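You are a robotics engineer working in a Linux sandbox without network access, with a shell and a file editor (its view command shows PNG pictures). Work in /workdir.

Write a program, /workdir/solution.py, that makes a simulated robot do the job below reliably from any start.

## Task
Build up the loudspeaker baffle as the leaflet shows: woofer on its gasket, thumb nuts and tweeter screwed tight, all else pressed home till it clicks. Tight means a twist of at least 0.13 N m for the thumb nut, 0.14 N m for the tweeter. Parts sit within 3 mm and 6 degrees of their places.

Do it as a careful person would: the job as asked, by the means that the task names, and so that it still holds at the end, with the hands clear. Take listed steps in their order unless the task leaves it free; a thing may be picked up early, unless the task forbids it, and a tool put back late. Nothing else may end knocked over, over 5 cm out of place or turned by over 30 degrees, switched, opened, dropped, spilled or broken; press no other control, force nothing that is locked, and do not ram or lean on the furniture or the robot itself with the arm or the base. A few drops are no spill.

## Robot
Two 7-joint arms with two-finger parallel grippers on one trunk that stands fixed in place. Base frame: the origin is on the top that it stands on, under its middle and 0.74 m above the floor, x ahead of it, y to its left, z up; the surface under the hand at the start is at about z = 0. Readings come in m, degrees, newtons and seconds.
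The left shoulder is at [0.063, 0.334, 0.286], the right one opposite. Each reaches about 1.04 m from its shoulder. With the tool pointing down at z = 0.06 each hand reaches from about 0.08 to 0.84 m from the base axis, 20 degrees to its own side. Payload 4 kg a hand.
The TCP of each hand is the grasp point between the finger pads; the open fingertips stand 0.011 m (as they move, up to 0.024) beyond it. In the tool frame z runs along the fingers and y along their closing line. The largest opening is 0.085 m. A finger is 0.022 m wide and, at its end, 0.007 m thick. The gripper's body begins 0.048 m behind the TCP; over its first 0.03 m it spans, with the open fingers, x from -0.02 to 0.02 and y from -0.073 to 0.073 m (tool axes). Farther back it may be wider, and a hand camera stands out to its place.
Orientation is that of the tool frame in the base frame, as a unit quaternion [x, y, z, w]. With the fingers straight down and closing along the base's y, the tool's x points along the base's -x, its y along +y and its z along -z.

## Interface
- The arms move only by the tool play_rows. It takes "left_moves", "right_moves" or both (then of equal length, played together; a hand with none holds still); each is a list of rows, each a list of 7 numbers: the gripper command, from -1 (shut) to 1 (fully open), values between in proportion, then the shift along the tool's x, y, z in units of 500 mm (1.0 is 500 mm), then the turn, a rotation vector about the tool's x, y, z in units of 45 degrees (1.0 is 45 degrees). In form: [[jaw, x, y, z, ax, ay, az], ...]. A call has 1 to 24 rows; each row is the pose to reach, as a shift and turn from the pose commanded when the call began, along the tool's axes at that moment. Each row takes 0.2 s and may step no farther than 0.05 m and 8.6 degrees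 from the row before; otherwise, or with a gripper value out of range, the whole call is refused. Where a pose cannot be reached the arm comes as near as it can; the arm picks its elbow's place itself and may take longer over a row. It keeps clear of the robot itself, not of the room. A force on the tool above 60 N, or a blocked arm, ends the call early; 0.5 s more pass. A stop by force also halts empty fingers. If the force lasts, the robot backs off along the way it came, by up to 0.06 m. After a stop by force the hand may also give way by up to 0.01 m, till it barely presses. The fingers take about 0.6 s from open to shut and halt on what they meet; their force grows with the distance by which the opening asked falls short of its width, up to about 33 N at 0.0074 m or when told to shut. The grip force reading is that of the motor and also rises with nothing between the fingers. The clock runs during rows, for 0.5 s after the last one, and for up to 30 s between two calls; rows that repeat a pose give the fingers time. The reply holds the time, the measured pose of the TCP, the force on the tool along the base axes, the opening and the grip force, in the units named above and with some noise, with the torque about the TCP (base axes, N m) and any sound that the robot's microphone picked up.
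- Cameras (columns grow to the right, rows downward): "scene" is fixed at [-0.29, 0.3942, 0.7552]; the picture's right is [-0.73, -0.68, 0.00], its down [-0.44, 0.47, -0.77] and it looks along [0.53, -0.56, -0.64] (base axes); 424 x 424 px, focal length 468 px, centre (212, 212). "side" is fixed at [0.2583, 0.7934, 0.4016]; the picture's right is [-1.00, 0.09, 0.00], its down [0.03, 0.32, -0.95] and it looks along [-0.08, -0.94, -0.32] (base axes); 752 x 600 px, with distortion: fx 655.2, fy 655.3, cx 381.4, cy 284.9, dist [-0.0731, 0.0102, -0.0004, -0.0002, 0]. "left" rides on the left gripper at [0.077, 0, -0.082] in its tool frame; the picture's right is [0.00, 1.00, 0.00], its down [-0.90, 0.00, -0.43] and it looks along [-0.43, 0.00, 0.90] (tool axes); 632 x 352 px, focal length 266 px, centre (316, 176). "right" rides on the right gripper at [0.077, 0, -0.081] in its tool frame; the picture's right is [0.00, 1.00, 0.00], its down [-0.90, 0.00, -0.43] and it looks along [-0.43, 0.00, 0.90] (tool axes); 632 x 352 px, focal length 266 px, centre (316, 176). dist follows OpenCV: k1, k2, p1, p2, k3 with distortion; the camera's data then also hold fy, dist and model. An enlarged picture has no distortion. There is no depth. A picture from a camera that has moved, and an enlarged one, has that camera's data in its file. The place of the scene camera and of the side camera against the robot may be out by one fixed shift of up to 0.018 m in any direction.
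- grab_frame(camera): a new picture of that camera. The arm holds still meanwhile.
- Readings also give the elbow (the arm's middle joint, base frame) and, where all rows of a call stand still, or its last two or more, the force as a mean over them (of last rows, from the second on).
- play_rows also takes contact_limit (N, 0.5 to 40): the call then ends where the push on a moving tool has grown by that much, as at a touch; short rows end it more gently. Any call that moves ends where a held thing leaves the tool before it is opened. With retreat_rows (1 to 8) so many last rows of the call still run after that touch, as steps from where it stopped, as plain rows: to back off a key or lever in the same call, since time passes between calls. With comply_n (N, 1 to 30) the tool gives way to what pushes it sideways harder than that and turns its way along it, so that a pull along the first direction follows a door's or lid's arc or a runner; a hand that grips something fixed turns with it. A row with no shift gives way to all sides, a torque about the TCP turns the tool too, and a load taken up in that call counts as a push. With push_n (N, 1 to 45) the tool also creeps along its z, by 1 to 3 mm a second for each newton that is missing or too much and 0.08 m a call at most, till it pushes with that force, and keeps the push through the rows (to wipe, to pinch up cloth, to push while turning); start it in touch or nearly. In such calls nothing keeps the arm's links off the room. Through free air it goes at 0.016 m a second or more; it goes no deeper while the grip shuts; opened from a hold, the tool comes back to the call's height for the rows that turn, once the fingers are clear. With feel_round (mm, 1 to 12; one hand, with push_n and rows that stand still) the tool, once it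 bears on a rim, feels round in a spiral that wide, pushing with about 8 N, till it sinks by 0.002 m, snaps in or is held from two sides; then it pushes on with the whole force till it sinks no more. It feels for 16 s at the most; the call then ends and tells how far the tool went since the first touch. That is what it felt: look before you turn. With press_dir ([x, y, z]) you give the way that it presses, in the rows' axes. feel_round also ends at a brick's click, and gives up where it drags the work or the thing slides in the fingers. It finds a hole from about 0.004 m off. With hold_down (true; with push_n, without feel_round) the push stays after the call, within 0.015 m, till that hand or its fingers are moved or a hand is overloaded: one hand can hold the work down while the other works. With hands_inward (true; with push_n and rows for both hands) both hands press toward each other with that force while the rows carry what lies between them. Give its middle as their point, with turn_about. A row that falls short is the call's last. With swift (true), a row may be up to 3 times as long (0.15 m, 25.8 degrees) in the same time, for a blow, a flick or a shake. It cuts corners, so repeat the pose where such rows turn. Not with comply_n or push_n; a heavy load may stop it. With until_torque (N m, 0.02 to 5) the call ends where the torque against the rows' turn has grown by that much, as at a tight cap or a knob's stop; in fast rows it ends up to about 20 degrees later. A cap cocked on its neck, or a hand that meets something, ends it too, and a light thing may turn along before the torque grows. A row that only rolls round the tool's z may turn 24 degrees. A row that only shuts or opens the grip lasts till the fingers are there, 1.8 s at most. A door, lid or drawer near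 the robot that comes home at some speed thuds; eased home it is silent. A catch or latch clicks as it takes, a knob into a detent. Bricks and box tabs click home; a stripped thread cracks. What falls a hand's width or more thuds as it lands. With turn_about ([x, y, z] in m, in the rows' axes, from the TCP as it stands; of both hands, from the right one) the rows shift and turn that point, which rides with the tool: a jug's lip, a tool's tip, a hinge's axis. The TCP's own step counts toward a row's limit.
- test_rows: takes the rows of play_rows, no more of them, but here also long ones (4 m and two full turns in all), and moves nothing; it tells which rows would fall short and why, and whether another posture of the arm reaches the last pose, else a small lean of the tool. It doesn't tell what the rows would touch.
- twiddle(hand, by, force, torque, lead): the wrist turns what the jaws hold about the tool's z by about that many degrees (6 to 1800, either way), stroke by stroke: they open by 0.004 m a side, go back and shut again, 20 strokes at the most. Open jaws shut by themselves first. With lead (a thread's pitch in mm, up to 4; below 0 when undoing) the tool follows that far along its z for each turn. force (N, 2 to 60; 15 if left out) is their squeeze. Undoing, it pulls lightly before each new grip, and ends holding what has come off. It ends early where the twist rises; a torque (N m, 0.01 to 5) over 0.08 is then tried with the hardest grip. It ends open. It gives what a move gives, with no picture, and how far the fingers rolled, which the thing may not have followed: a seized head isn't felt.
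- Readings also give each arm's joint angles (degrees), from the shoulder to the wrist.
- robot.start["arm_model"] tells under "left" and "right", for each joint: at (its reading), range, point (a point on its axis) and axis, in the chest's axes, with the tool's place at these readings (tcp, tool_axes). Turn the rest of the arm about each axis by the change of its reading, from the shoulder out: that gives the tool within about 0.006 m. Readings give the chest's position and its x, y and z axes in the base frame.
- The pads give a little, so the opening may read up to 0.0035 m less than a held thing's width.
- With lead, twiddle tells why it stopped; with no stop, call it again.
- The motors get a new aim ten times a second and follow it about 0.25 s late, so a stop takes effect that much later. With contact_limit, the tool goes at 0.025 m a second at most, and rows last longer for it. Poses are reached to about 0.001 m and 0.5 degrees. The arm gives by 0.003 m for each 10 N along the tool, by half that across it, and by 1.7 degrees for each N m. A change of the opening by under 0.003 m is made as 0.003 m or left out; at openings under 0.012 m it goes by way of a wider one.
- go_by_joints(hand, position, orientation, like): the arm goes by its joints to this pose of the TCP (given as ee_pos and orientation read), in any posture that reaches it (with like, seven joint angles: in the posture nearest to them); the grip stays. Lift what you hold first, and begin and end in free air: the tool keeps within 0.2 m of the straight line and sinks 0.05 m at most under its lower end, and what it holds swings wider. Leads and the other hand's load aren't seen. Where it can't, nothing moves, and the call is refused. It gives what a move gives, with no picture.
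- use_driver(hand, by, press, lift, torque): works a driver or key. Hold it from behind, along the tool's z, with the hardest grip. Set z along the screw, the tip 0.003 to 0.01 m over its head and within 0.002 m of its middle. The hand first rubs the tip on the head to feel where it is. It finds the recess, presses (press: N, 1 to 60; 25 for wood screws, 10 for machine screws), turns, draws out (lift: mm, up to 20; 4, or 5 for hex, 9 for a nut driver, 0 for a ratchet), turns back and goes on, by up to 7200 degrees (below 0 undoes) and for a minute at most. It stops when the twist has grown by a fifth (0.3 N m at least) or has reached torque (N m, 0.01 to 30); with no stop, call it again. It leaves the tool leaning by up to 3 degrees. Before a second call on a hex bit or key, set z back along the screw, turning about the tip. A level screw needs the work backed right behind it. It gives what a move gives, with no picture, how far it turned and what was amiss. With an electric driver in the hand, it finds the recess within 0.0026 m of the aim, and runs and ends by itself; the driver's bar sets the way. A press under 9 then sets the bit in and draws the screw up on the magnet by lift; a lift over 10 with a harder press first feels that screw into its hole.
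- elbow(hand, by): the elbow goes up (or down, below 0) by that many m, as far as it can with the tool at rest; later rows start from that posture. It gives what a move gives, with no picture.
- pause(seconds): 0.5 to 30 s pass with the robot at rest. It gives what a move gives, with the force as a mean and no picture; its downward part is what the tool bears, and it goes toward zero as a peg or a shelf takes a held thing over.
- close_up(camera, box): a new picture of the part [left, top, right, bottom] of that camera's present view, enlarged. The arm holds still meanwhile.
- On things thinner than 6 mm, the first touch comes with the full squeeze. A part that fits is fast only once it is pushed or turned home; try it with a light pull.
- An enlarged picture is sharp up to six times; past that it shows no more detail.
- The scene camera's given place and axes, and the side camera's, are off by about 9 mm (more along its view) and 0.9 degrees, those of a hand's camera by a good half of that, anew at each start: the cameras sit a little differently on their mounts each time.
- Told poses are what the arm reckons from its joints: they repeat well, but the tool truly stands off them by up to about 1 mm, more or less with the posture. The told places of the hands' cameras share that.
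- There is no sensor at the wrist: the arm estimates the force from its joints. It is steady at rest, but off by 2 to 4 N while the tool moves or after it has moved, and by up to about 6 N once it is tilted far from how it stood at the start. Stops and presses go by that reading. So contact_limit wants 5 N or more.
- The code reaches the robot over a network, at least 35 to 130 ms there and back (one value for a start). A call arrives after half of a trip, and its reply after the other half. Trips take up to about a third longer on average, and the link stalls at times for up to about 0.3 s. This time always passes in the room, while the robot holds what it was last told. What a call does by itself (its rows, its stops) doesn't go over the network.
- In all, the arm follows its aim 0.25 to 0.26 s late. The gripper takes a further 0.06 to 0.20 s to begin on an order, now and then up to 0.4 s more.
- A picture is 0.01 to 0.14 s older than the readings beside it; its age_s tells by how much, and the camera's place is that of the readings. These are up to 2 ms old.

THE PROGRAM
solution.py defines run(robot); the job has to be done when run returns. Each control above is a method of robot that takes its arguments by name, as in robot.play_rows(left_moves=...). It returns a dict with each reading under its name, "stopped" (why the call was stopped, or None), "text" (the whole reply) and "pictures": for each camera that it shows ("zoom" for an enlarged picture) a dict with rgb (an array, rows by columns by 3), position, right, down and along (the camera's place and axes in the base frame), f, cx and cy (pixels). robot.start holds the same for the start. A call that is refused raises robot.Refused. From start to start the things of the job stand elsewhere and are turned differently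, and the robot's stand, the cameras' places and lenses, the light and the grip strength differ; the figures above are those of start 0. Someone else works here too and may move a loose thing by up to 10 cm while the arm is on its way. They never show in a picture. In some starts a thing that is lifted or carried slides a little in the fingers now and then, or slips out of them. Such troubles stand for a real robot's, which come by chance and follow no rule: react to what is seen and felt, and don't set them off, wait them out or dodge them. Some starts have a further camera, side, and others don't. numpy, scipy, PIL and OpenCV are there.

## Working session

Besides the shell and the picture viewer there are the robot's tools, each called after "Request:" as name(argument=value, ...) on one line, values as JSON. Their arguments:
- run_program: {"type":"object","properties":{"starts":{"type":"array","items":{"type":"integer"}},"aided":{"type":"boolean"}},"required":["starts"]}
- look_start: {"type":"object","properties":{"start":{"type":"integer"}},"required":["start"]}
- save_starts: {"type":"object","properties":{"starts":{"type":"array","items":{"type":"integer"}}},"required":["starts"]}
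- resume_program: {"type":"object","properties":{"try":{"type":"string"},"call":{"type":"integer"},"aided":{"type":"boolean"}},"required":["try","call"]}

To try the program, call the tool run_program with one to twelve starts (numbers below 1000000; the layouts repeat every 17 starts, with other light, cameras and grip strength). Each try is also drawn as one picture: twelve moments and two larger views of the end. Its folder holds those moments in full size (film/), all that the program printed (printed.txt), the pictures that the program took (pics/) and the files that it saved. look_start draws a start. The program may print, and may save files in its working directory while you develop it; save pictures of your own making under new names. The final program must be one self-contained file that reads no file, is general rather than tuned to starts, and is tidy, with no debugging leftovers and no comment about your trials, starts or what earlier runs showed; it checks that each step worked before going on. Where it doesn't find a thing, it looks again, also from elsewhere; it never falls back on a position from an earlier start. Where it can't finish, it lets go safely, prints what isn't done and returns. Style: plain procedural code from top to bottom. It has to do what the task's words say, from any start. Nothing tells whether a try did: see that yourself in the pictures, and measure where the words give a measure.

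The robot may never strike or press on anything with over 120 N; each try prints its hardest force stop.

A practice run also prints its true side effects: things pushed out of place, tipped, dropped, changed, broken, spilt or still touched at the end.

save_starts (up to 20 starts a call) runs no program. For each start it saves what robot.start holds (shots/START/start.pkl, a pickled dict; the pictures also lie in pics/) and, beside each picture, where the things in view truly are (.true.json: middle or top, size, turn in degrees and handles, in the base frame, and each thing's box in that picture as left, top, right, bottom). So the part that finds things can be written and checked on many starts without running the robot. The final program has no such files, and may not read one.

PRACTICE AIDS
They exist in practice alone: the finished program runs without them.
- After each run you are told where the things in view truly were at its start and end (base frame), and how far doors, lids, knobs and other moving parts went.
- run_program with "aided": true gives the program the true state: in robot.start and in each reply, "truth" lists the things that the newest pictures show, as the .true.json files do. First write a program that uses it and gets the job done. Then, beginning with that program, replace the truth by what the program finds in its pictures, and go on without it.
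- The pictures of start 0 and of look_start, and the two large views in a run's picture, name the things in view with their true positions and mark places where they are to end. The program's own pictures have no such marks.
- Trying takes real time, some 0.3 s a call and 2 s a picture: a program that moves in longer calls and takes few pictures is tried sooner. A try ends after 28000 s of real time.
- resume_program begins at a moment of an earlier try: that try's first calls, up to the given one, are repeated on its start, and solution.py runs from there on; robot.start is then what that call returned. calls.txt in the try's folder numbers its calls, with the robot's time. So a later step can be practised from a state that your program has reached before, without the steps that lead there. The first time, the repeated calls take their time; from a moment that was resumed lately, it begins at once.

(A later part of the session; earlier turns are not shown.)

```bash
cd /workdir; cat src/30_edges.py src/40_room.py src/50_move.py
```

```text
# ---------------------------------------------------------------- fitting shapes to edges in a picture

def project(view, points):
    """Pixels (counted so that a pixel's middle is whole) of points given in the base frame."""
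    p = (points - view["pose"][:3, 3]) @ view["pose"][:3, :3]
    return view["f"] * p[..., :2] / np.maximum(p[..., 2:], 0.01) + view["centre"]


def on_level(view, pixels, z):
    """The points at height z that these pixels show."""
    rays = np.concatenate([(np.asarray(pixels, float) - view["centre"]) / view["f"],
                           np.ones(np.shape(pixels)[:-1] + (1,))], -1) @ view["pose"][:3, :3].T
    eye = view["pose"][:3, 3]
    return eye + rays * (z - eye[2]) / np.minimum(rays[..., 2:], -0.05)


def in_picture(view, pixels, border=2):
    rows, columns = view["rgb"].shape[:2]
    return ((pixels >= border) & (pixels < np.array([columns, rows]) - 1 - border)).all(-1)


def hidden(solids, points, eye, shrink=0.35 * MM):
    """Which points one of the solids hides from the eye (all in the solids' frame)."""
    rays = eye - points
    rays = np.where(np.abs(rays) < 1e-9, 1e-9, rays)
    out = np.zeros(len(points), bool)
    for kind, middle, half in solids:
        start, half = points - middle, np.maximum(half - shrink, 0.1 * MM)
        a, b = (-half - start) / rays, (half - start) / rays
        enter, leave = np.minimum(a, b), np.maximum(a, b)
        if kind == "drum":
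            qa = (rays[:, :2] ** 2).sum(1)
            qb = (rays[:, :2] * start[:, :2]).sum(1)
            room = qb ** 2 - qa * ((start[:, :2] ** 2).sum(1) - half[0] ** 2)
            root = np.where(room > 0, np.sqrt(np.abs(room)), -1.0)
            enter[:, 0] = enter[:, 1] = (-qb - root) / qa
            leave[:, 0] = leave[:, 1] = (-qb + root) / qa
        out |= np.maximum(enter.max(1), 0) < np.minimum(leave.min(1), 1)
    return out


def line_points(a, b, step):
    n = max(int(np.linalg.norm(b - a) / step), 1)
    t = (np.arange(n)[:, None] + 1) / (n + 1)
    return a + t * (b - a), np.tile(unit(b - a), (n, 1))


def ring_points(middle, radius, step):
    a = np.linspace(0, 2 * np.pi, 4 * int(np.pi * radius / step / 2 + 1), endpoint=False)
    out = np.column_stack([np.cos(a), np.sin(a), 0 * a])
    return middle + radius * out, np.cross(Z, out)


def outline(shape, eye, step):
    """Points on the edges of a shape that the eye sees, with the edges' directions (shape's frame)."""
    found = [ring_points(m, r, step) for m, r in shape.get("rings", [])]
    found += [line_points(a, b, step) for a, b in shape.get("lines", [])]
    for kind, middle, half in shape["solids"]:
        if kind == "drum":
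            found += [ring_points(middle + s * half[2] * Z, half[0], step) for s in (-1, 1)]
            toward = (eye - middle) * (1, 1, 0)
            cosine = half[0] / max(np.linalg.norm(toward), 1e-6)
            for s in (-1, 1) if cosine < 0.8 else ():
                side = half[0] * (cosine * unit(toward) + s * np.sqrt(1 - cosine ** 2) * np.cross(Z, unit(toward)))
                found.append(line_points(middle + side - half[2] * Z, middle + side + half[2] * Z, step))
        elif kind == "box":
            rounding = shape.get("rounding", 0)
            for along, a, b in ((X, Y, Z), (Y, Z, X), (Z, X, Y)):
                for a, b in ((a, b), (-a, b), (a, -b), (-a, -b)):
                    edge = middle + (a + b) * (half - rounding)
                    seen = [np.dot(eye - edge, n) > 0 for n in (a, b)]
                    if any(seen):
                        out = unit(a + b) if all(seen) else unit(np.cross(along, eye - edge))
                        edge = edge + rounding * out * np.sign(np.dot(out, a + b))
                        found.append(line_points(edge - along * half, edge + along * half, step))
    points, directions = (np.concatenate(v) for v in zip(*found))
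    keep = ~hidden(masses(shape), points, eye)
    return points[keep], directions[keep]


def visible_edges(view, shape, T, screens=(), spacing=5):
    """The outline of a shape at T as far as the picture shows it; screens are (solids, pose) in front of it."""
    eye = view["pose"][:3, 3]
    step = spacing * np.linalg.norm(T[:3, 3] - eye) / view["f"]
    points, directions = outline(shape, apply(inverse(T), eye), step)
    world = apply(T, points)
    keep = in_picture(view, project(view, world))
    for solids, S in [*screens, *view["screens"]]:
        back = inverse(S)
        keep &= ~hidden(solids, apply(back, world), apply(back, eye), -0.5 * MM)
    return points[keep], directions[keep]


def pixels_and_normals(view, T, points, directions):
    pixels = project(view, apply(T, points))
    along = unit(project(view, apply(T, points + 1e-4 * directions)) - pixels)
    return pixels, along[:, ::-1] * (1, -1)


def edge_field(view, blur):
    """Per pixel the direction of the edge (angle doubled), of length near 1 where an edge is clear."""
    blur = round(blur, 1)
    if blur not in view["fields"]:
        soft = cv2.GaussianBlur(np.sqrt(view["rgb"] + 20), (0, 0), blur)
        gx, gy = (cv2.Sobel(soft, cv2.CV_32F, a, 1 - a, scale=blur / 8) for a in (1, 0))
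        xx, yy, xy = (gx * gx).sum(2), (gy * gy).sum(2), (gx * gy).sum(2)
        floor = 4 * np.median((xx + yy)[::4, ::4]) + 0.012
        view["fields"][blur] = np.dstack([xx - yy, 2 * xy]) / (xx + yy + floor)[..., None]
    return view["fields"][blur]


def edge_scores(view, poses, points, directions, blur):
    """For each of many poses, how well the picture's edges follow the outline (-1 to 1)."""
    field = edge_field(view, blur)
    turns, places = poses[:, :3, :3].transpose(0, 2, 1), poses[:, None, :3, 3]
    pixels = project(view, points @ turns + places)
    along = unit(project(view, (points + 1e-4 * directions) @ turns + places) - pixels)
    inside = in_picture(view, pixels, 0)
    at = np.where(inside[..., None], np.rint(pixels), 0).astype(int)
    g = field[at[..., 1], at[..., 0]]
    fit = g[..., 0] * (along[..., 1] ** 2 - along[..., 0] ** 2) - 2 * g[..., 1] * along[..., 0] * along[..., 1]
    return (fit * inside).mean(1)


def nearest_edges(view, pixels, normals, reach):
    """Along each normal, the offset of the best edge within reach (pixels) and how clear it is (0 to 1)."""
    offsets = np.arange(-np.ceil(reach) - 4, np.ceil(reach) + 4.1, 0.5)
    strip = 0
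    for side in (-1.5, -0.5, 0.5, 1.5):
        at = (pixels + side * normals[:, ::-1] * (1, -1))[:, None] + offsets[:, None] * normals[:, None]
        strip = strip + cv2.remap(view["rgb"], at.astype(np.float32), None, cv2.INTER_LINEAR,
                                  borderMode=cv2.BORDER_REPLICATE) / 4
    t = np.arange(-6, 7)
    slope = t * np.exp(-t ** 2 / 8.0)
    strength = np.linalg.norm(cv2.filter2D(strip, -1, (slope / slope[7:].sum())[None]), axis=2)
    clear = strength ** 2 / (strength ** 2 + 10.0 ** 2)
    peak = (strength >= np.roll(strength, 1, 1)) & (strength > np.roll(strength, -1, 1))
    merit = peak * (np.abs(offsets) <= reach) * clear * strength ** 0.3 * np.exp(-(offsets / reach) ** 2)
    best = np.clip(merit.argmax(1), 1, len(offsets) - 2)
    rows = np.arange(len(pixels))
    a, b, c = (strength[rows, best + k] for k in (-1, 0, 1))
    exact = offsets[best] + 0.5 * np.clip(0.5 * (c - a) / np.maximum(2 * b - a - c, 1e-6), -1, 1)
    return exact, np.where(merit[rows, best] > 0, clear[rows, best], 0)


def refine(view, shape, T, frame, freedom, screens=(), reaches=(6, 4, 3, 2.5, 2, 2)):
    """Move the shape onto the picture's edges.

    freedom tells how far it may be off along (m) and about (radians) the axes of frame.
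    Returns its pose and the share of its outline that lies on edges.
    """
    free = np.flatnonzero(freedom)
    basis = np.eye(6)[free] * np.asarray(freedom)[free, None]
    local, total, share = inverse(frame) @ T, np.zeros(len(free)), 0.0
    for reach in reaches:
        points, directions = visible_edges(view, shape, T, screens)
        if len(points) < 12:
            return T, 0.0
        pixels, normals = pixels_and_normals(view, T, points, directions)
        offsets, clear = nearest_edges(view, pixels, normals, reach)
        moved = [project(view, apply(frame @ nudge((total + 0.01 * e) @ basis) @ local, points))
                 for e in np.eye(len(free))]
        J = np.column_stack([100 * ((m - pixels) * normals).sum(1) for m in moved])
        step = np.zeros(len(free))
        for _ in range(4):
            weight = clear / (1 + ((offsets - J @ step) / (0.3 * reach)) ** 2) ** 2 / 9
            step = np.linalg.solve(J.T * weight @ J + np.eye(len(free)), J.T * weight @ offsets - total)
        total += step
        T = frame @ nudge(total @ basis) @ local
        share = np.mean((clear > 0.4) & (np.abs(offsets - J @ step) < 1.5))
    return T, share



# ---------------------------------------------------------------- where an arm can go

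SHOULDERS = {"left": np.array([0.06, 0.33, 0.2857]), "right": np.array([0.06, -0.33, 0.2857])}
UPPER_ARM, FOREARM, WRIST = 0.4208, 0.3144, 0.3095
WIDEST = 85.3 * MM
DOWN = spin(X, 180)


def fingertip(opening):
    """How far the fingertips stand beyond the TCP: they come forward as the jaws close."""
    return np.sqrt((57.5 * MM) ** 2 - (37 * MM - (WIDEST - opening) / 2) ** 2) - 33 * MM


def pads(opening):
    """The fingers as solids in the tool's frame."""
    y, z = opening / MM / 2, fingertip(opening) / MM
    return [solid for s in (-1, 1) for solid in (box(-11, 11, *sorted((s * y, s * (y + 7.5))), z - 38, z),
                                                 box(-14, 14, *sorted((s * (y + 2), s * (y + 16))), z - 60, z - 25))]


def hand_balls(opening):
    """The hand as balls (x, y, z, radius) in the tool's frame."""
    y, z = opening / MM / 2, fingertip(opening) / MM
    half = [(x, y + 3.5, z - back, 3.5) for x in (-7.5, -2.5, 2.5, 7.5) for back in (3.5, 9, 15, 21, 28, 35)]
    half += [(x, y + out, z, 0) for x in (-11, 11) for out in (0, 7)]
    half += [(x, y + out, z - back, 6) for x in (-8, 8) for out, back in ((7, 31), (12, 38), (18, 44), (24, 51))]
    half += [(x, t * (y + 25) + (1 - t) * 62, z - 88 + 37 * t, 12) for x in (-5, 5) for t in (0, 0.4, 0.75)]
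    half += [(x, t * (y + 7) + (1 - t) * 13, -70 + t * (z + 25), 8) for x in (-13, 13) for t in (0.1, 0.5, 0.9)]
    half += [(0, 15, -72, 24), (-45, 10, -84, 16), (-45, 10, -100, 16), (66, 26, -138, 23), (86, 6, -82, 17)]
    whole = half + [(x, -y, z, r) for x, y, z, r in half]
    whole += [(60, 0, -96, 18), (88, 0, -97, 18), (66, 0, -138, 23), (0, 0, -310, 55)]
    whole += [(0, 0, z, 44) for z in (-108, -135, -165, -200, -235, -270)]
    return np.array(whole) * MM


def load_balls(kind, T):
    """A part as balls, with T its pose in the tool's frame."""
    points = apply(T, skin(body(kind), 12 * MM))
    return np.column_stack([points, np.full(len(points), 1 * MM)])


def named(job, name):
    return [t for t in job["things"] if t["name"] == name]


def obstacles(job, but=None):
    """All that is in a hand's way, as (solids, pose)."""
    found = [(POSTS, np.eye(4))] + [(FURNITURE, mat["pose"]) for mat in named(job, "mat")]
    return found + [(body(KINDS[t["name"]]), t["pose"]) for t in job["things"] if t is not but]


def clearance(bodies, tools, balls, enough=30 * MM):
    """For each tool pose, the least gap between its balls and the bench or the bodies."""
    points = (balls[:, :3] @ tools[:, :3, :3].transpose(0, 2, 1) + tools[:, None, :3, 3]).reshape(-1, 3)
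    radii = np.tile(balls[:, 3], len(tools))
    gaps, lowest = np.minimum(points[:, 2] - radii, enough), points[:, 2] - radii - enough
    for solids, T in bodies:
        for shape, middle, half in solids:
            centre, reach = apply(T, middle), np.abs(T[:3, :3]) @ half
            near = np.flatnonzero(lowest < centre[2] + reach[2])
            for k in (1, 0):
                near = near[np.abs(points[near, k] - centre[k]) < reach[k] + radii[near] + enough]
            out = np.abs((points[near] - centre) @ T[:3, :3])
            if shape == "drum":
                out[:, 0], out[:, 1] = np.hypot(out[:, 0], out[:, 1]), -1
            out -= half
            gap = np.linalg.norm(np.maximum(out, 0), axis=1) + np.minimum(out.max(1), 0)
            gaps[near] = np.minimum(gaps[near], gap - radii[near])
    return gaps.reshape(len(tools), -1).min(1)


def about(axis, angles):
    return Rotation.from_rotvec(np.outer(angles, axis))


def stances(hand, tools):
    """Tool poses in terms that suit the arm: the wrist's distance and bearing from the shoulder, the TCP's height,
    the tool's lean (two numbers) and its roll, which is 0 with the camera on the far side (m and radians)."""
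    wrist = tools[:, :3, 3] - WRIST * tools[:, :3, 2] - SHOULDERS[hand]
    bearing = np.arctan2(wrist[:, 1], wrist[:, 0])
    local = (about(Z, -bearing) * Rotation.from_matrix(tools[:, :3, :3])).as_matrix()
    lean = unit(np.cross(-Z, local[:, :, 2])) * np.arccos(np.clip(-local[:, 2:, 2], -1, 1))
    camera = Rotation.from_rotvec(-lean).apply(local[:, :, 0])
    return np.column_stack([np.hypot(wrist[:, 0], wrist[:, 1]), bearing, tools[:, 2, 3], lean[:, :2],
                            np.arctan2(camera[:, 1], camera[:, 0])])


def tools_at(hand, stance):
    """The inverse of stances."""
    distance, bearing, height, lean_x, lean_y, roll = stance.T
    turns = about(Z, bearing) * Rotation.from_rotvec(np.column_stack([lean_x, lean_y, 0 * roll])) * about(Z, roll)
    tools = np.tile(np.eye(4), (len(stance), 1, 1))
    tools[:, :3, :3] = turns.as_matrix() @ DOWN[:3, :3]
    tools[:, :3, 3] = SHOULDERS[hand] + about(Z, bearing).apply(X) * distance[:, None] + WRIST * tools[:, :3, 2]
    tools[:, 2, 3] = height
    return tools


def joint_angles(hand, tools):
    """The joint angles (degrees) for each tool pose, with the elbow straight up."""
    wrist = tools[:, :3, 3] - WRIST * tools[:, :3, 2] - SHOULDERS[hand]
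    bearing, out = np.arctan2(wrist[:, 1], wrist[:, 0]), np.hypot(wrist[:, 0], wrist[:, 1])
    bend = np.arccos(np.clip(((wrist ** 2).sum(1) - UPPER_ARM ** 2 - FOREARM ** 2) / (2 * UPPER_ARM * FOREARM), -1, 1))
    pitch = np.arctan2(out, wrist[:, 2]) - np.arctan2(FOREARM * np.sin(bend), UPPER_ARM + FOREARM * np.cos(bend))
    rest = (about(Z, bearing) * about(Y, pitch + bend)).inv().as_matrix() @ tools[:, :3, :3] * (-1, -1, 1)
    sign = np.where(rest[:, 0, 2] < 0, -1, 1)
    side = 1 if hand == "left" else -1
    return np.degrees(np.column_stack([
        -side * bearing, pitch, 0 * bend, bend, side * np.arctan2(sign * rest[:, 1, 2], sign * rest[:, 0, 2]),
        sign * np.arccos(np.clip(rest[:, 2, 2], -1, 1)), side * np.arctan2(sign * rest[:, 2, 1], -sign * rest[:, 2, 0])]))


def strain(hand, tools):
    """How awkward each tool pose is for the arm: 0 when easy, infinite when out of reach."""
    joints, stance = np.abs(joint_angles(hand, tools)), stances(hand, tools)
    shares = [(joints[:, 3] - 130) / 13, (45 - joints[:, 3]) / 25, (joints[:, 5] - 95) / 18, (joints[:, 0] - 110) / 50,
              (np.degrees(np.abs(stance[:, 5])) - 100) / 65]
    shares = np.maximum(shares, 0)
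    return np.where((shares > 1).any(0) | (stance[:, 0] < 0.15), np.inf, 2 * (shares ** 2).sum(0))


def between(hand, a, b):
    """Tool poses from one stance to another, in small steps."""
    count = int(max(np.abs(b - a) / (0.008, 0.015, 0.008, 0.02, 0.02, 0.06))) + 2
    return tools_at(hand, np.linspace(a, b, count))


def way_out(hand, tool, bodies, balls, room=12 * MM):
    """A short clear move from the pose to one with free air over it, or None."""
    need = min(clearance(bodies, tool[None], balls)[0], room) - 1 * MM
    for step in sorted(grid((0.12, 0.04), (0.12, 0.04)), key=np.linalg.norm):
        aside = shift(*step, 0.1 * np.linalg.norm(step)) @ tool
        a, b, c = stances(hand, np.array([tool, aside, shift(0, 0, max(0.22 - aside[2, 3], 0)) @ aside]))
        leg = between(hand, a, b)
        way = np.concatenate([leg, between(hand, b, c)])
        if np.isfinite(strain(hand, way)).all() and (clearance(bodies, way, balls) > need).all():
            return leg
    return None


def route(hand, start, goal, bodies, balls, room=12 * MM):
    """The lowest way up, across and down from start to goal that keeps clear: its three legs, or None."""
    ends = np.array([start, goal])
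    a, b = stances(hand, ends)
    gaps = clearance(bodies, ends, balls)
    for height in np.arange(min(a[2], b[2]), 0.42, 0.015):
        up, over = a.copy(), b.copy()
        up[2], over[2] = max(a[2], height), max(b[2], height)
        legs = [between(hand, a, up), between(hand, up, over), between(hand, over, b)]
        gone = np.linalg.norm(legs[1][:, None, :3, 3] - ends[:, :3, 3], axis=2)
        needs = [gaps[0], (gaps + 0.15 * gone).min(1), gaps[1]]
        if all((clearance(bodies, legs[k], balls) > np.minimum(needs[k], room) - 1 * MM).all() for k in (1, 0, 2)):
            return legs
    return None


# ---------------------------------------------------------------- moving a hand

def require(condition, what):
    """Break off the present attempt unless the condition holds."""
    if not condition:
        raise RuntimeError(what)


def command(job, control, **arguments):
    reply = getattr(job["robot"], control)(**arguments)
    if "left_ee_pos" in reply:
        job["reading"] = reply
        job["clicks"] += reply["text"].count("snap") + reply["text"].count("click")
    return reply


def tool_pose(job, hand):
    return pose(job["reading"][hand + "_ee_pos"], Rotation.from_quat(job["reading"][hand + "_orientation"]).as_matrix())


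def opening(job, hand):
    return job["reading"][hand + "_gripper_width"]


def raised(T, height):
    return shift(0, 0, height) @ T


def rows_from(job, hand, tools):
    """The rows that lead from the pose last asked of the hand through these poses."""
    rows, turn = [], np.zeros(3)
    for T in tools:
        d = difference(job["aim"][hand], T)
        turn = min((d[3:], d[3:] - 2 * np.pi * unit(d[3:])), key=lambda v: np.linalg.norm(v - turn))
        rows.append([job["jaw"][hand], *(d[:3] / 0.5).tolist(), *(np.degrees(turn) / 45).tolist()])
    return {hand + "_moves": rows}


def play(job, hand, tools, **options):
    """Take the tool through these poses, one a row; the last reply.

    The joints move in small jumps, so the pose asked is a better base for the next rows than the pose read,
    as long as the two agree.
    """
    for first in range(0, len(tools), 20):
        some = tools[first:first + 20]
        reply = command(job, "play_rows", **rows_from(job, hand, some), **options)
        error = difference(some[-1], tool_pose(job, hand))
        astray = reply["stopped"] or "push_n" in options or np.linalg.norm(error[:3]) > 1.3 * MM
        job["aim"][hand] = some[-1] @ nudge(error if astray else 0.3 * error)
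        if reply["stopped"]:
            break
    return reply


def paced(tools, stride):
    """Rows along a finely stepped way, slower at its ends."""
    steps = np.array([apart(a, b) for a, b in zip(tools, tools[1:])])
    effort = np.concatenate([[0], np.cumsum(np.maximum(steps[:, 0] / stride, steps[:, 1] / 8) + 1e-9)])
    count = int(effort[-1]) + 2
    marks = np.interp(np.arange(1, count + 1), [0, 1, count - 1, count], [0, 0.5, count - 1.5, count - 1])
    places = np.interp(marks / (count - 1) * effort[-1], effort, np.arange(len(tools)))
    firsts = np.minimum(places.astype(int), len(tools) - 2)
    return [tools[k] @ nudge((p - k) * difference(tools[k], tools[k + 1])) for k, p in zip(firsts, places)]


def straight(job, hand, goal, stride=0.03, rest=0, **options):
    """Move the tool along a straight line, and keep it there for some rows."""
    return play(job, hand, paced([job["aim"][hand], goal], stride) + [goal] * rest, **options)


def settle(job, hand, goal):
    """Bring the tool as exactly to a nearby pose as its joints allow."""
    for _ in range(3):
        require(not straight(job, hand, goal, rest=1)["stopped"], "the hand met something")
        if near(tool_pose(job, hand), goal, 0.8 * MM, 0.5):
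            break
    require(near(tool_pose(job, hand), goal, 2.5 * MM, 2), "the hand fell short")


def near(A, B, distance, degrees):
    return np.all(np.less(apart(A, B), (distance, degrees)))


def set_jaws(job, hand, width):
    job["jaw"][hand] = float(np.clip(2 * width / WIDEST - 1, -1, 1))
    return play(job, hand, [job["aim"][hand]])


def sample(tools, count):
    return [tools[round(k)] for k in np.linspace(0, len(tools) - 1, min(len(tools), count))]


def reachable(job, hand, tools):
    """Whether the arm says that it can follow these poses from where it stands."""
    try:
        return "every row is in reach" in command(job, "test_rows", **rows_from(job, hand, sample(tools, 24)))["text"]
    except job["robot"].Refused:
        return False


def way_to(job, hand, start, goal, load=None, width=WIDEST):
    """Rows that lead clear of everything from start to goal, or None; load is what the hand carries."""
    balls = hand_balls(width)
    if load:
        balls = np.concatenate([balls, load_balls(KINDS[load["thing"]["name"]], load["held"])])
    bodies = obstacles(job, load and load["thing"])
    legs = route(hand, start, goal, bodies, balls)
    if legs is None:
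        first, last = (way_out(hand, T, bodies, balls) for T in (start, goal))
        legs = None if first is None or last is None else route(hand, first[-1], last[-1], bodies, balls)
        if legs is None:
            return None
        legs = [first, *legs, last[::-1]]
    legs = [leg for leg in legs if not near(leg[0], leg[-1], 1 * MM, 0.5)]
    return [T for leg in legs for T in paced(leg, 0.035 if load else 0.045)] + [goal]


def travel(job, hand, goal, load=None):
    """Go to a pose in free air."""
    tools = way_to(job, hand, job["aim"][hand], goal, load, opening(job, hand))
    require(tools and reachable(job, hand, tools), "no way leads there")
    require(not play(job, hand, tools)["stopped"], "the hand was stopped on its way")
    if not near(tool_pose(job, hand), goal, 3 * MM, 2):
        settle(job, hand, goal)


def parking(hand):
    side = 1 if hand == "left" else -1
    return tools_at(hand, np.array([[0.36, 0.6 * side, 0.3, 0, 0, 0]]))[0]


def straighten(job, hand, goal):
    """Go by the joints to a high pose, so that the arm ends with its elbow up and its wrist unwound."""
    command(job, "go_by_joints", hand=hand, position=goal[:3, 3].tolist(),
            orientation=Rotation.from_matrix(goal[:3, :3]).as_quat().tolist(),
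            like=joint_angles(hand, goal[None])[0].tolist())
    job["aim"][hand] = tool_pose(job, hand)


def park(job, hand):
    """Take an empty hand out of the way."""
    if apart(tool_pose(job, hand), parking(hand))[0] > 0.02:
        travel(job, hand, parking(hand))
    if abs(job["reading"][hand + "_joint angles"][2]) > 25:
        straighten(job, hand, parking(hand))


def other(hand):
    return "right" if hand == "left" else "left"
```

```bash
cd /workdir; cat src/60_plan.py src/70_look.py
```

```text
# ---------------------------------------------------------------- choosing how to take and bring a part

BACK = 45 * MM
STEEPEST = 61


def grip_on(place, lean, supports):
    """The tool's pose in a hold's frame that lays the pads on most of its face, or None.

    The fingertips stay over the supports, given as (the hold's frame, the height to stay over).
    """
    turn = spin(Y, 180 + lean)
    across, along = turn[[0, 2], 0], turn[[0, 2], 2]
    middle = place["face"].mean(0)
    tips = middle + np.mgrid[-24:24.1:0.5, -24:24.1:0.5].reshape(2, -1).T * MM
    for frame, level in supports + place["fences"]:
        up = frame[2, [0, 2]]
        lowest = tips @ up - 11 * MM * abs(across @ up) - 14 * MM * max(along @ up, 0)
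        tips = tips[lowest + frame[2, 3] > level - 1e-6]
    offsets = place["face"] - tips[:, None]
    inside = np.minimum(11 * MM - np.abs(offsets @ across), 18 * MM - np.abs(offsets @ along + 18 * MM))
    cover = np.clip(inside / (3 * MM), 0, 1).mean(1)
    if not len(tips) or cover.max() < 0.03:
        return None, 0
    best = np.argmax(cover - 2 * np.linalg.norm(tips - 8 * MM * along - middle, axis=1))
    return shift(tips[best, 0], 0, tips[best, 1]) @ turn @ shift(0, 0, -fingertip(place["width"])), cover[best]


def ease(hand, tools, width, bodies):
    """For each pose in which the fingers are to shut or open: its cost, the opening and the shift that leads away."""
    best = np.full(len(tools), np.inf), np.zeros(len(tools)), np.zeros((len(tools), 3))
    upward = np.tile(BACK * Z, (len(tools), 1))
    for extra, spare, away in ((0, 16, upward), (1, 8, upward), (2, 10, -BACK * tools[:, :3, 2])):
        gap = min(width + spare * MM, WIDEST)
        line_out = np.repeat(tools[None], 4, 0)
        line_out[:, :, :3, 3] += np.array([0.08, 0.35, 0.7, 1])[:, None, None] * away
        cost = extra + np.maximum(strain(hand, tools), strain(hand, line_out[-1]))
        some = np.flatnonzero(cost < best[0])
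        if not len(some):
            continue
        room = clearance(bodies, line_out[:, some].reshape(-1, 4, 4), hand_balls(gap)).reshape(4, -1).min(0)
        room = np.minimum(room, clearance(bodies, line_out[-1, some], hand_balls(WIDEST)))
        free = np.minimum(*(clearance(bodies, tools[some], hand_balls(w)) for w in (gap, width))) > -1.1 * MM
        cost[some] += np.where(free & (room > 0.5 * MM), 12 * np.exp(-np.maximum(room, 0) / (1.5 * MM)), np.inf)
        better = some[cost[some] < best[0][some]]
        best[0][better], best[1][better], best[2][better] = cost[better], gap, away[better]
    return best


def upright_ways(kind, poses, frame, lean, cant):
    """Of the poses and their look-alike turns, those in which the leaning tool comes from above and closes level."""
    turned = np.array([T @ spin(Z, angle) for T in poses for angle in range(0, 360, kind["turn"])])
    tools = turned @ frame @ spin(Y, 180 + lean)
    good = (np.abs(tools[:, 2, 1]) < np.sin(np.radians(cant))) & (-tools[:, 2, 2] > np.cos(np.radians(STEEPEST)))
    return turned[good], np.flatnonzero(good) // (360 // kind["turn"])


def transfers(job, thing, sources, targets, final, extras=None, spare=False):
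    """Ways to take the thing from one of the source poses to one of the target poses, the easiest first."""
    kind, bodies, plans = KINDS[thing["name"]], obstacles(job, thing), []
    cant = kind.get("cant", 5) if spare else 5
    for place in kind["holds"] + (kind.get("spares", []) if spare else []):
        for lean in kind["leans"] if final else range(-180, 180, 15):
            (starts, source), (ends, target) = (upright_ways(kind, p, place["frame"], lean, cant) for p in (sources, targets))
            if not len(starts) or not len(ends):
                continue
            supports = [(starts[0] @ place["frame"], thing["ground"] + 1.2 * MM),
                        (ends[0] @ place["frame"], ends[0][2, 3] + kind["floor"] if final else 1.5 * MM)]
            grip, cover = grip_on(place, lean, supports)
            if grip is None:
                continue
            grip = place["frame"] @ grip
            tilts = np.degrees(np.arccos(np.clip([-(T @ grip)[2, 2] for T in (starts[0], ends[0])], -1, 1)))
            for hand in SHOULDERS:
                taking = ease(hand, starts @ grip, place["width"], bodies)
                if np.isinf(taking[0]).all():
                    continue
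                leaving = ease(hand, ends @ grip, place["width"], bodies)
                eyes = unit((ends @ grip @ MOUNT)[:, :3, 3] - ends[:, :3, 3])
                leaving[0][:] += 1.5 * final / np.maximum(eyes[:, 2], 0.1)
                rolls = [stances(hand, T @ grip)[:, 5] for T in (starts, ends)]
                cost = taking[0][:, None] + leaving[0] + 0.3 * np.abs(rolls[0][:, None] - rolls[1])
                cost += ((tilts / 40) ** 2).sum() - 2 * cover + (0 if extras is None else extras[target])
                for number in set(source):
                    mine = np.where((source == number)[:, None], cost, np.inf)
                    for i, j in zip(*np.unravel_index(np.argsort(mine, None)[:12:4], cost.shape)):
                        if np.isfinite(mine[i, j]):
                            plans.append(dict(cost=cost[i, j], hand=hand, grip=grip, width=place["width"], final=final,
                                              source=number, start=starts[i], end=ends[j],
                                              taking=(taking[1][i], taking[2][i]), leaving=(leaving[1][j], leaving[2][j])))
    return sorted(plans, key=lambda plan: plan["cost"])


def free_spots(job, thing, count=5):
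    """Places on the mat, near the thing, with room all round."""
    grid = apply(named(job, "mat")[0]["pose"], np.mgrid[-0.19:0.13:0.02, -0.31:0.32:0.02, 0:1].reshape(3, -1).T)
    radius = np.linalg.norm(np.ptp(skin(body(KINDS[thing["name"]])), axis=0)) / 2
    heights = np.array([pose(p) for p in grid])
    flat = [(solids, shift(0, 0, 0.5) @ T) for solids, T in obstacles(job, thing)]
    room = clearance(flat, shift(0, 0, 0.5) @ heights, np.array([[0, 0, 0.005, radius]]), 0.05)
    cost = np.where(room > 5 * MM, 0.1 * np.linalg.norm(grid - thing["pose"][:3, 3], axis=1) - room, np.inf)
    spots = []
    while len(spots) < count and np.isfinite(cost.min()):
        spots.append(grid[cost.argmin()])
        cost[np.linalg.norm(grid - spots[-1], axis=1) < 0.07] = np.inf
    return spots


def detours(job, thing, goal):
    """Ways to lay the thing on a free spot so that it can be taken better from there."""
    kind, plans = KINDS[thing["name"]], []
    for rank, rest in enumerate(kind["rests"]):
        yaws = [0] if kind["turn"] < 90 and rest[2, 2] > 0.99 else range(0, 360, 30)
        stops = [pose(spot) @ spin(Z, yaw) @ resting(kind, rest) for spot in free_spots(job, thing) for yaw in yaws]
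        onward = np.full(len(stops), 30.0 + 10 * rank)
        for plan in transfers(job, dict(thing, ground=0), stops, [goal], True) if stops else ():
            onward[plan["source"]] = min(onward[plan["source"]], plan["cost"])
        for spare in (False, True) if stops else ():
            if not any(plan["cost"] < 20 for plan in plans):
                plans += transfers(job, thing, [thing["pose"]], stops, False, onward + 4 + 3 * spare, spare)
    return plans


def plans_for(job, thing, goal):
    """Ways to go on with the thing, straight to its goal or by way of a free spot, the easiest first."""
    plans = transfers(job, thing, [thing["pose"]], [goal], True)
    if not plans or plans[0]["cost"] > 10:
        plans += detours(job, thing, goal)
    return sorted(plans, key=lambda plan: plan["cost"])


# ---------------------------------------------------------------- looking with the hands' cameras

MOUNT = pose((0.077, 0, -0.0817), axes((-0.4308, 0, 0.9025), Y))
OPEN_FINGERS = dict(solids=[], lines=[line((a[0], s * a[1], a[2]), (b[0], s * b[1], b[2])) for s in (-1, 1) for a, b in (
    ((-11, 42.9, -24), (-11, 42.9, 5)), ((-5, 42.9, 11), (6, 42.9, 11)), ((11, 49.6, -12), (11, 49.6, 5)),
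    ((11, 44.5, -24), (11, 44.5, 3)), ((9.5, 44, 9.1), (9.5, 49.5, 9.1)), ((11, 44.5, -26.6), (11, 49.5, -26.6)))])


def picture(job, hand, frame=None):
    """A picture of the hand's camera, or of a part [left, top, right, bottom] of it."""
    if frame is None:
        shot = command(job, "grab_frame", camera=hand)["pictures"][hand]
    else:
        shot = command(job, "close_up", camera=hand, box=[int(v) for v in frame])["pictures"]["zoom"]
    tool = tool_pose(job, hand)
    return dict(pose=tool @ job["mount"][hand], f=shot["f"], centre=np.array([shot["cx"], shot["cy"]]) - 0.5,
                rgb=np.asarray(shot["rgb"], np.float32), fields={}, screens=[(pads(opening(job, hand)), tool)])


def close_up(job, hand, points, margin):
    """A picture of the points and of a margin (m) round them."""
    camera = dict(job["lens"][hand], pose=tool_pose(job, hand) @ job["mount"][hand])
    pixels, size = project(camera, points), camera["size"]
    border = margin * camera["f"] / np.linalg.norm(points.mean(0) - camera["pose"][:3, 3])
    low, high = np.clip(pixels.min(0) - border, 0, size), np.clip(pixels.max(0) + border, 0, size)
    extent = size * max(((high - low) / size).max(), 0.2)
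    corner = np.clip((low + high - extent) / 2, 0, size - extent)
    return picture(job, hand, [*corner, *(corner + extent)])


def calibrate(job, hand):
    """Find how the camera truly sits on the hand, from where it sees the open fingers."""
    job["mount"][hand] = MOUNT
    whole = picture(job, hand)
    job["lens"][hand] = dict(f=whole["f"], centre=whole["centre"], size=np.array(whole["rgb"].shape[1::-1]))
    view = dict(picture(job, hand, (130, 190, 502, 352)), pose=MOUNT, screens=[])
    shifts = np.tile(np.eye(4), (21 * 21 * 31, 1, 1))
    shifts[:, :3, 3] = grid((12, 1.2), (12, 1.2), (18, 1.2)) * MM @ MOUNT[:3, :3].T
    scores = edge_scores(view, shifts, *visible_edges(view, OPEN_FINGERS, np.eye(4)), 1.6)
    fits = [refine(view, OPEN_FINGERS, shifts[k], MOUNT, [4 * MM] * 3 + [0.01] * 3) for k in np.argsort(-scores)[:12]]
    seen, share = max(fits, key=lambda fit: fit[1])
    job["mount"][hand] = inverse(seen) @ MOUNT
    return share > 0.7


def spins_freely(kind, T):
    """Whether the part looks the same however it is turned about the vertical."""
    return kind["turn"] < 90 and abs(T[2, 2]) > 0.99


def middle_of(kind, T):
    points = apply(T, skin(body(kind)))
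    return (points.min(0) + points.max(0)) / 2


def in_front(job, thing):
    """What may hide the thing, as (solids, pose)."""
    return [(masses(KINDS[t["name"]]), t["pose"]) for t in job["things"] if t is not thing]


def search(view, kind, T, frame, reach, screens):
    """The pose at which the outline best follows the picture's edges, within reach along and about the frame's axes."""
    points, directions = visible_edges(view, kind, T, screens, 8)
    if len(points) < 12:
        return T
    world = apply(T, points)
    pixel = np.median(np.linalg.norm(world - view["pose"][:3, 3], axis=1)) / view["f"]
    levers = np.array([1, 1, 1] + [np.percentile(np.linalg.norm(world - frame[:3, 3], axis=1), 80)] * 3)
    blur = np.clip((reach * levers).max() / pixel / 14, 1.0, 4.0)
    moves = grid(*zip(reach, np.maximum(1.5 * blur * pixel / levers, np.divide(reach, 12))))
    poses = np.tile(np.eye(4), (len(moves), 1, 1))
    poses[:, :3, :3], poses[:, :3, 3] = Rotation.from_rotvec(moves[:, 3:]).as_matrix(), moves[:, :3]
    poses = frame @ poses @ inverse(frame) @ T
    every = len(points) // 150 + 1
    return poses[edge_scores(view, poses, points[::every], directions[::every], blur).argmax()]


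def match(view, kind, T, frame, likely, possible, screens=()):
    """Fit a part that is likely to be near T but may be farther off; its pose and the share of its edges seen."""
    close = refine(view, kind, T, frame, likely, screens)
    if close[1] > 0.8:
        return close
    found = search(view, kind, T, frame, np.array(possible), screens)
    far = refine(view, kind, found, found @ inverse(T) @ frame, np.maximum(likely, 0.3 * np.array(possible)), screens)
    return far if far[1] > close[1] + 0.06 else close


def match_lying(view, kind, T, middle, reach, twist, screens):
    """Fit a part that rests within reach (m) and twist (degrees, about the middle) of T."""
    twist = 0 if spins_freely(kind, T) else np.radians(twist)
    return match(view, kind, T, pose(middle), [2 * MM, 2 * MM, 0.3 * MM, 0, 0, min(twist, 0.02)],
                 [reach, reach, 0, 0, 0, twist], screens)


def put(job, thing, T):
    """Note where a thing is; all that is fitted to it goes along."""
    for t in job["things"]:
        if t["host"] is thing:
            put(job, t, T @ inverse(thing["pose"]) @ t["pose"])
    thing["pose"] = T


def locate(job, hand, thing):
    """Measure where a loose thing lies, from close by; False if it is not where it was."""
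    kind = KINDS[thing["name"]]
    view = close_up(job, hand, apply(thing["pose"], skin(body(kind))), 15 * MM)
    T, share = match_lying(view, kind, thing["pose"], middle_of(kind, thing["pose"]), 9 * MM, 15, in_front(job, thing))
    if share > 0.4:
        thing["pose"] = raised(T, thing["pose"][2, 3] - T[2, 3])
    return share > 0.4


def follow_baffle(job, hand):
    """The baffle is loose on the bench: see where it is now."""
    baffle = named(job, "baffle")[0]
    T, share = match_lying(picture(job, hand), KINDS["baffle"], baffle["pose"], tool_pose(job, hand)[:3, 3],
                           8 * MM, 10, in_front(job, baffle))
    if share > 0.4:
        put(job, baffle, raised(T, -T[2, 3]))
    return share > 0.4


def see_load(job, view, load):
    """Measure how the part sits in the fingers."""
    tool = tool_pose(job, load["hand"])
    pinch = tool @ shift(0, 0, fingertip(opening(job, load["hand"])) - 8 * MM)
    T, share = match(view, KINDS[load["thing"]["name"]], tool @ load["held"], pinch,
                     [1 * MM, 0.5 * MM, 1 * MM, 0.005, 0.03, 0.005], [9 * MM, 0, 9 * MM, 0, 0.3, 0])
    require(share > 0.35, "the part is not seen in the fingers")
    load["thing"]["pose"], load["held"] = T, inverse(tool) @ T


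def see_host(job, view, host, place):
    """Measure where the thing is that takes a part; False if it is not where it was."""
    T, share = match(view, KINDS[host["name"]], host["pose"], pose((host["pose"] @ place)[:3, 3]),
                     [1.5 * MM, 1.5 * MM, 0.7 * MM, 0, 0, 0.005], [7 * MM, 7 * MM, 0, 0, 0, 0.08], in_front(job, host))
    if share > 0.35:
        root = host["host"] or host
        put(job, root, T @ inverse(host["pose"]) @ root["pose"])
    return share > 0.35


def see_in_place(job, hand, thing, host, place):
    """Measure a part that has been set on its place: its offset from there, or None if it is not seen there."""
    kind = KINDS[thing["name"]]
    follow_baffle(job, hand)
    view = close_up(job, hand, apply(thing["pose"], skin(body(kind))), 30 * MM)
    see_host(job, view, host, place)
    T, share = match(view, kind, thing["pose"], pose(thing["pose"][:3, 3]), [0.4 * MM, 0.4 * MM, 3 * MM, 0.01, 0.01, 0],
                     [0, 0, 6 * MM, 0, 0, 0], in_front(job, thing))
    return apply(inverse(host["pose"] @ place), T[:3, 3]) if share > 0.35 else None
```

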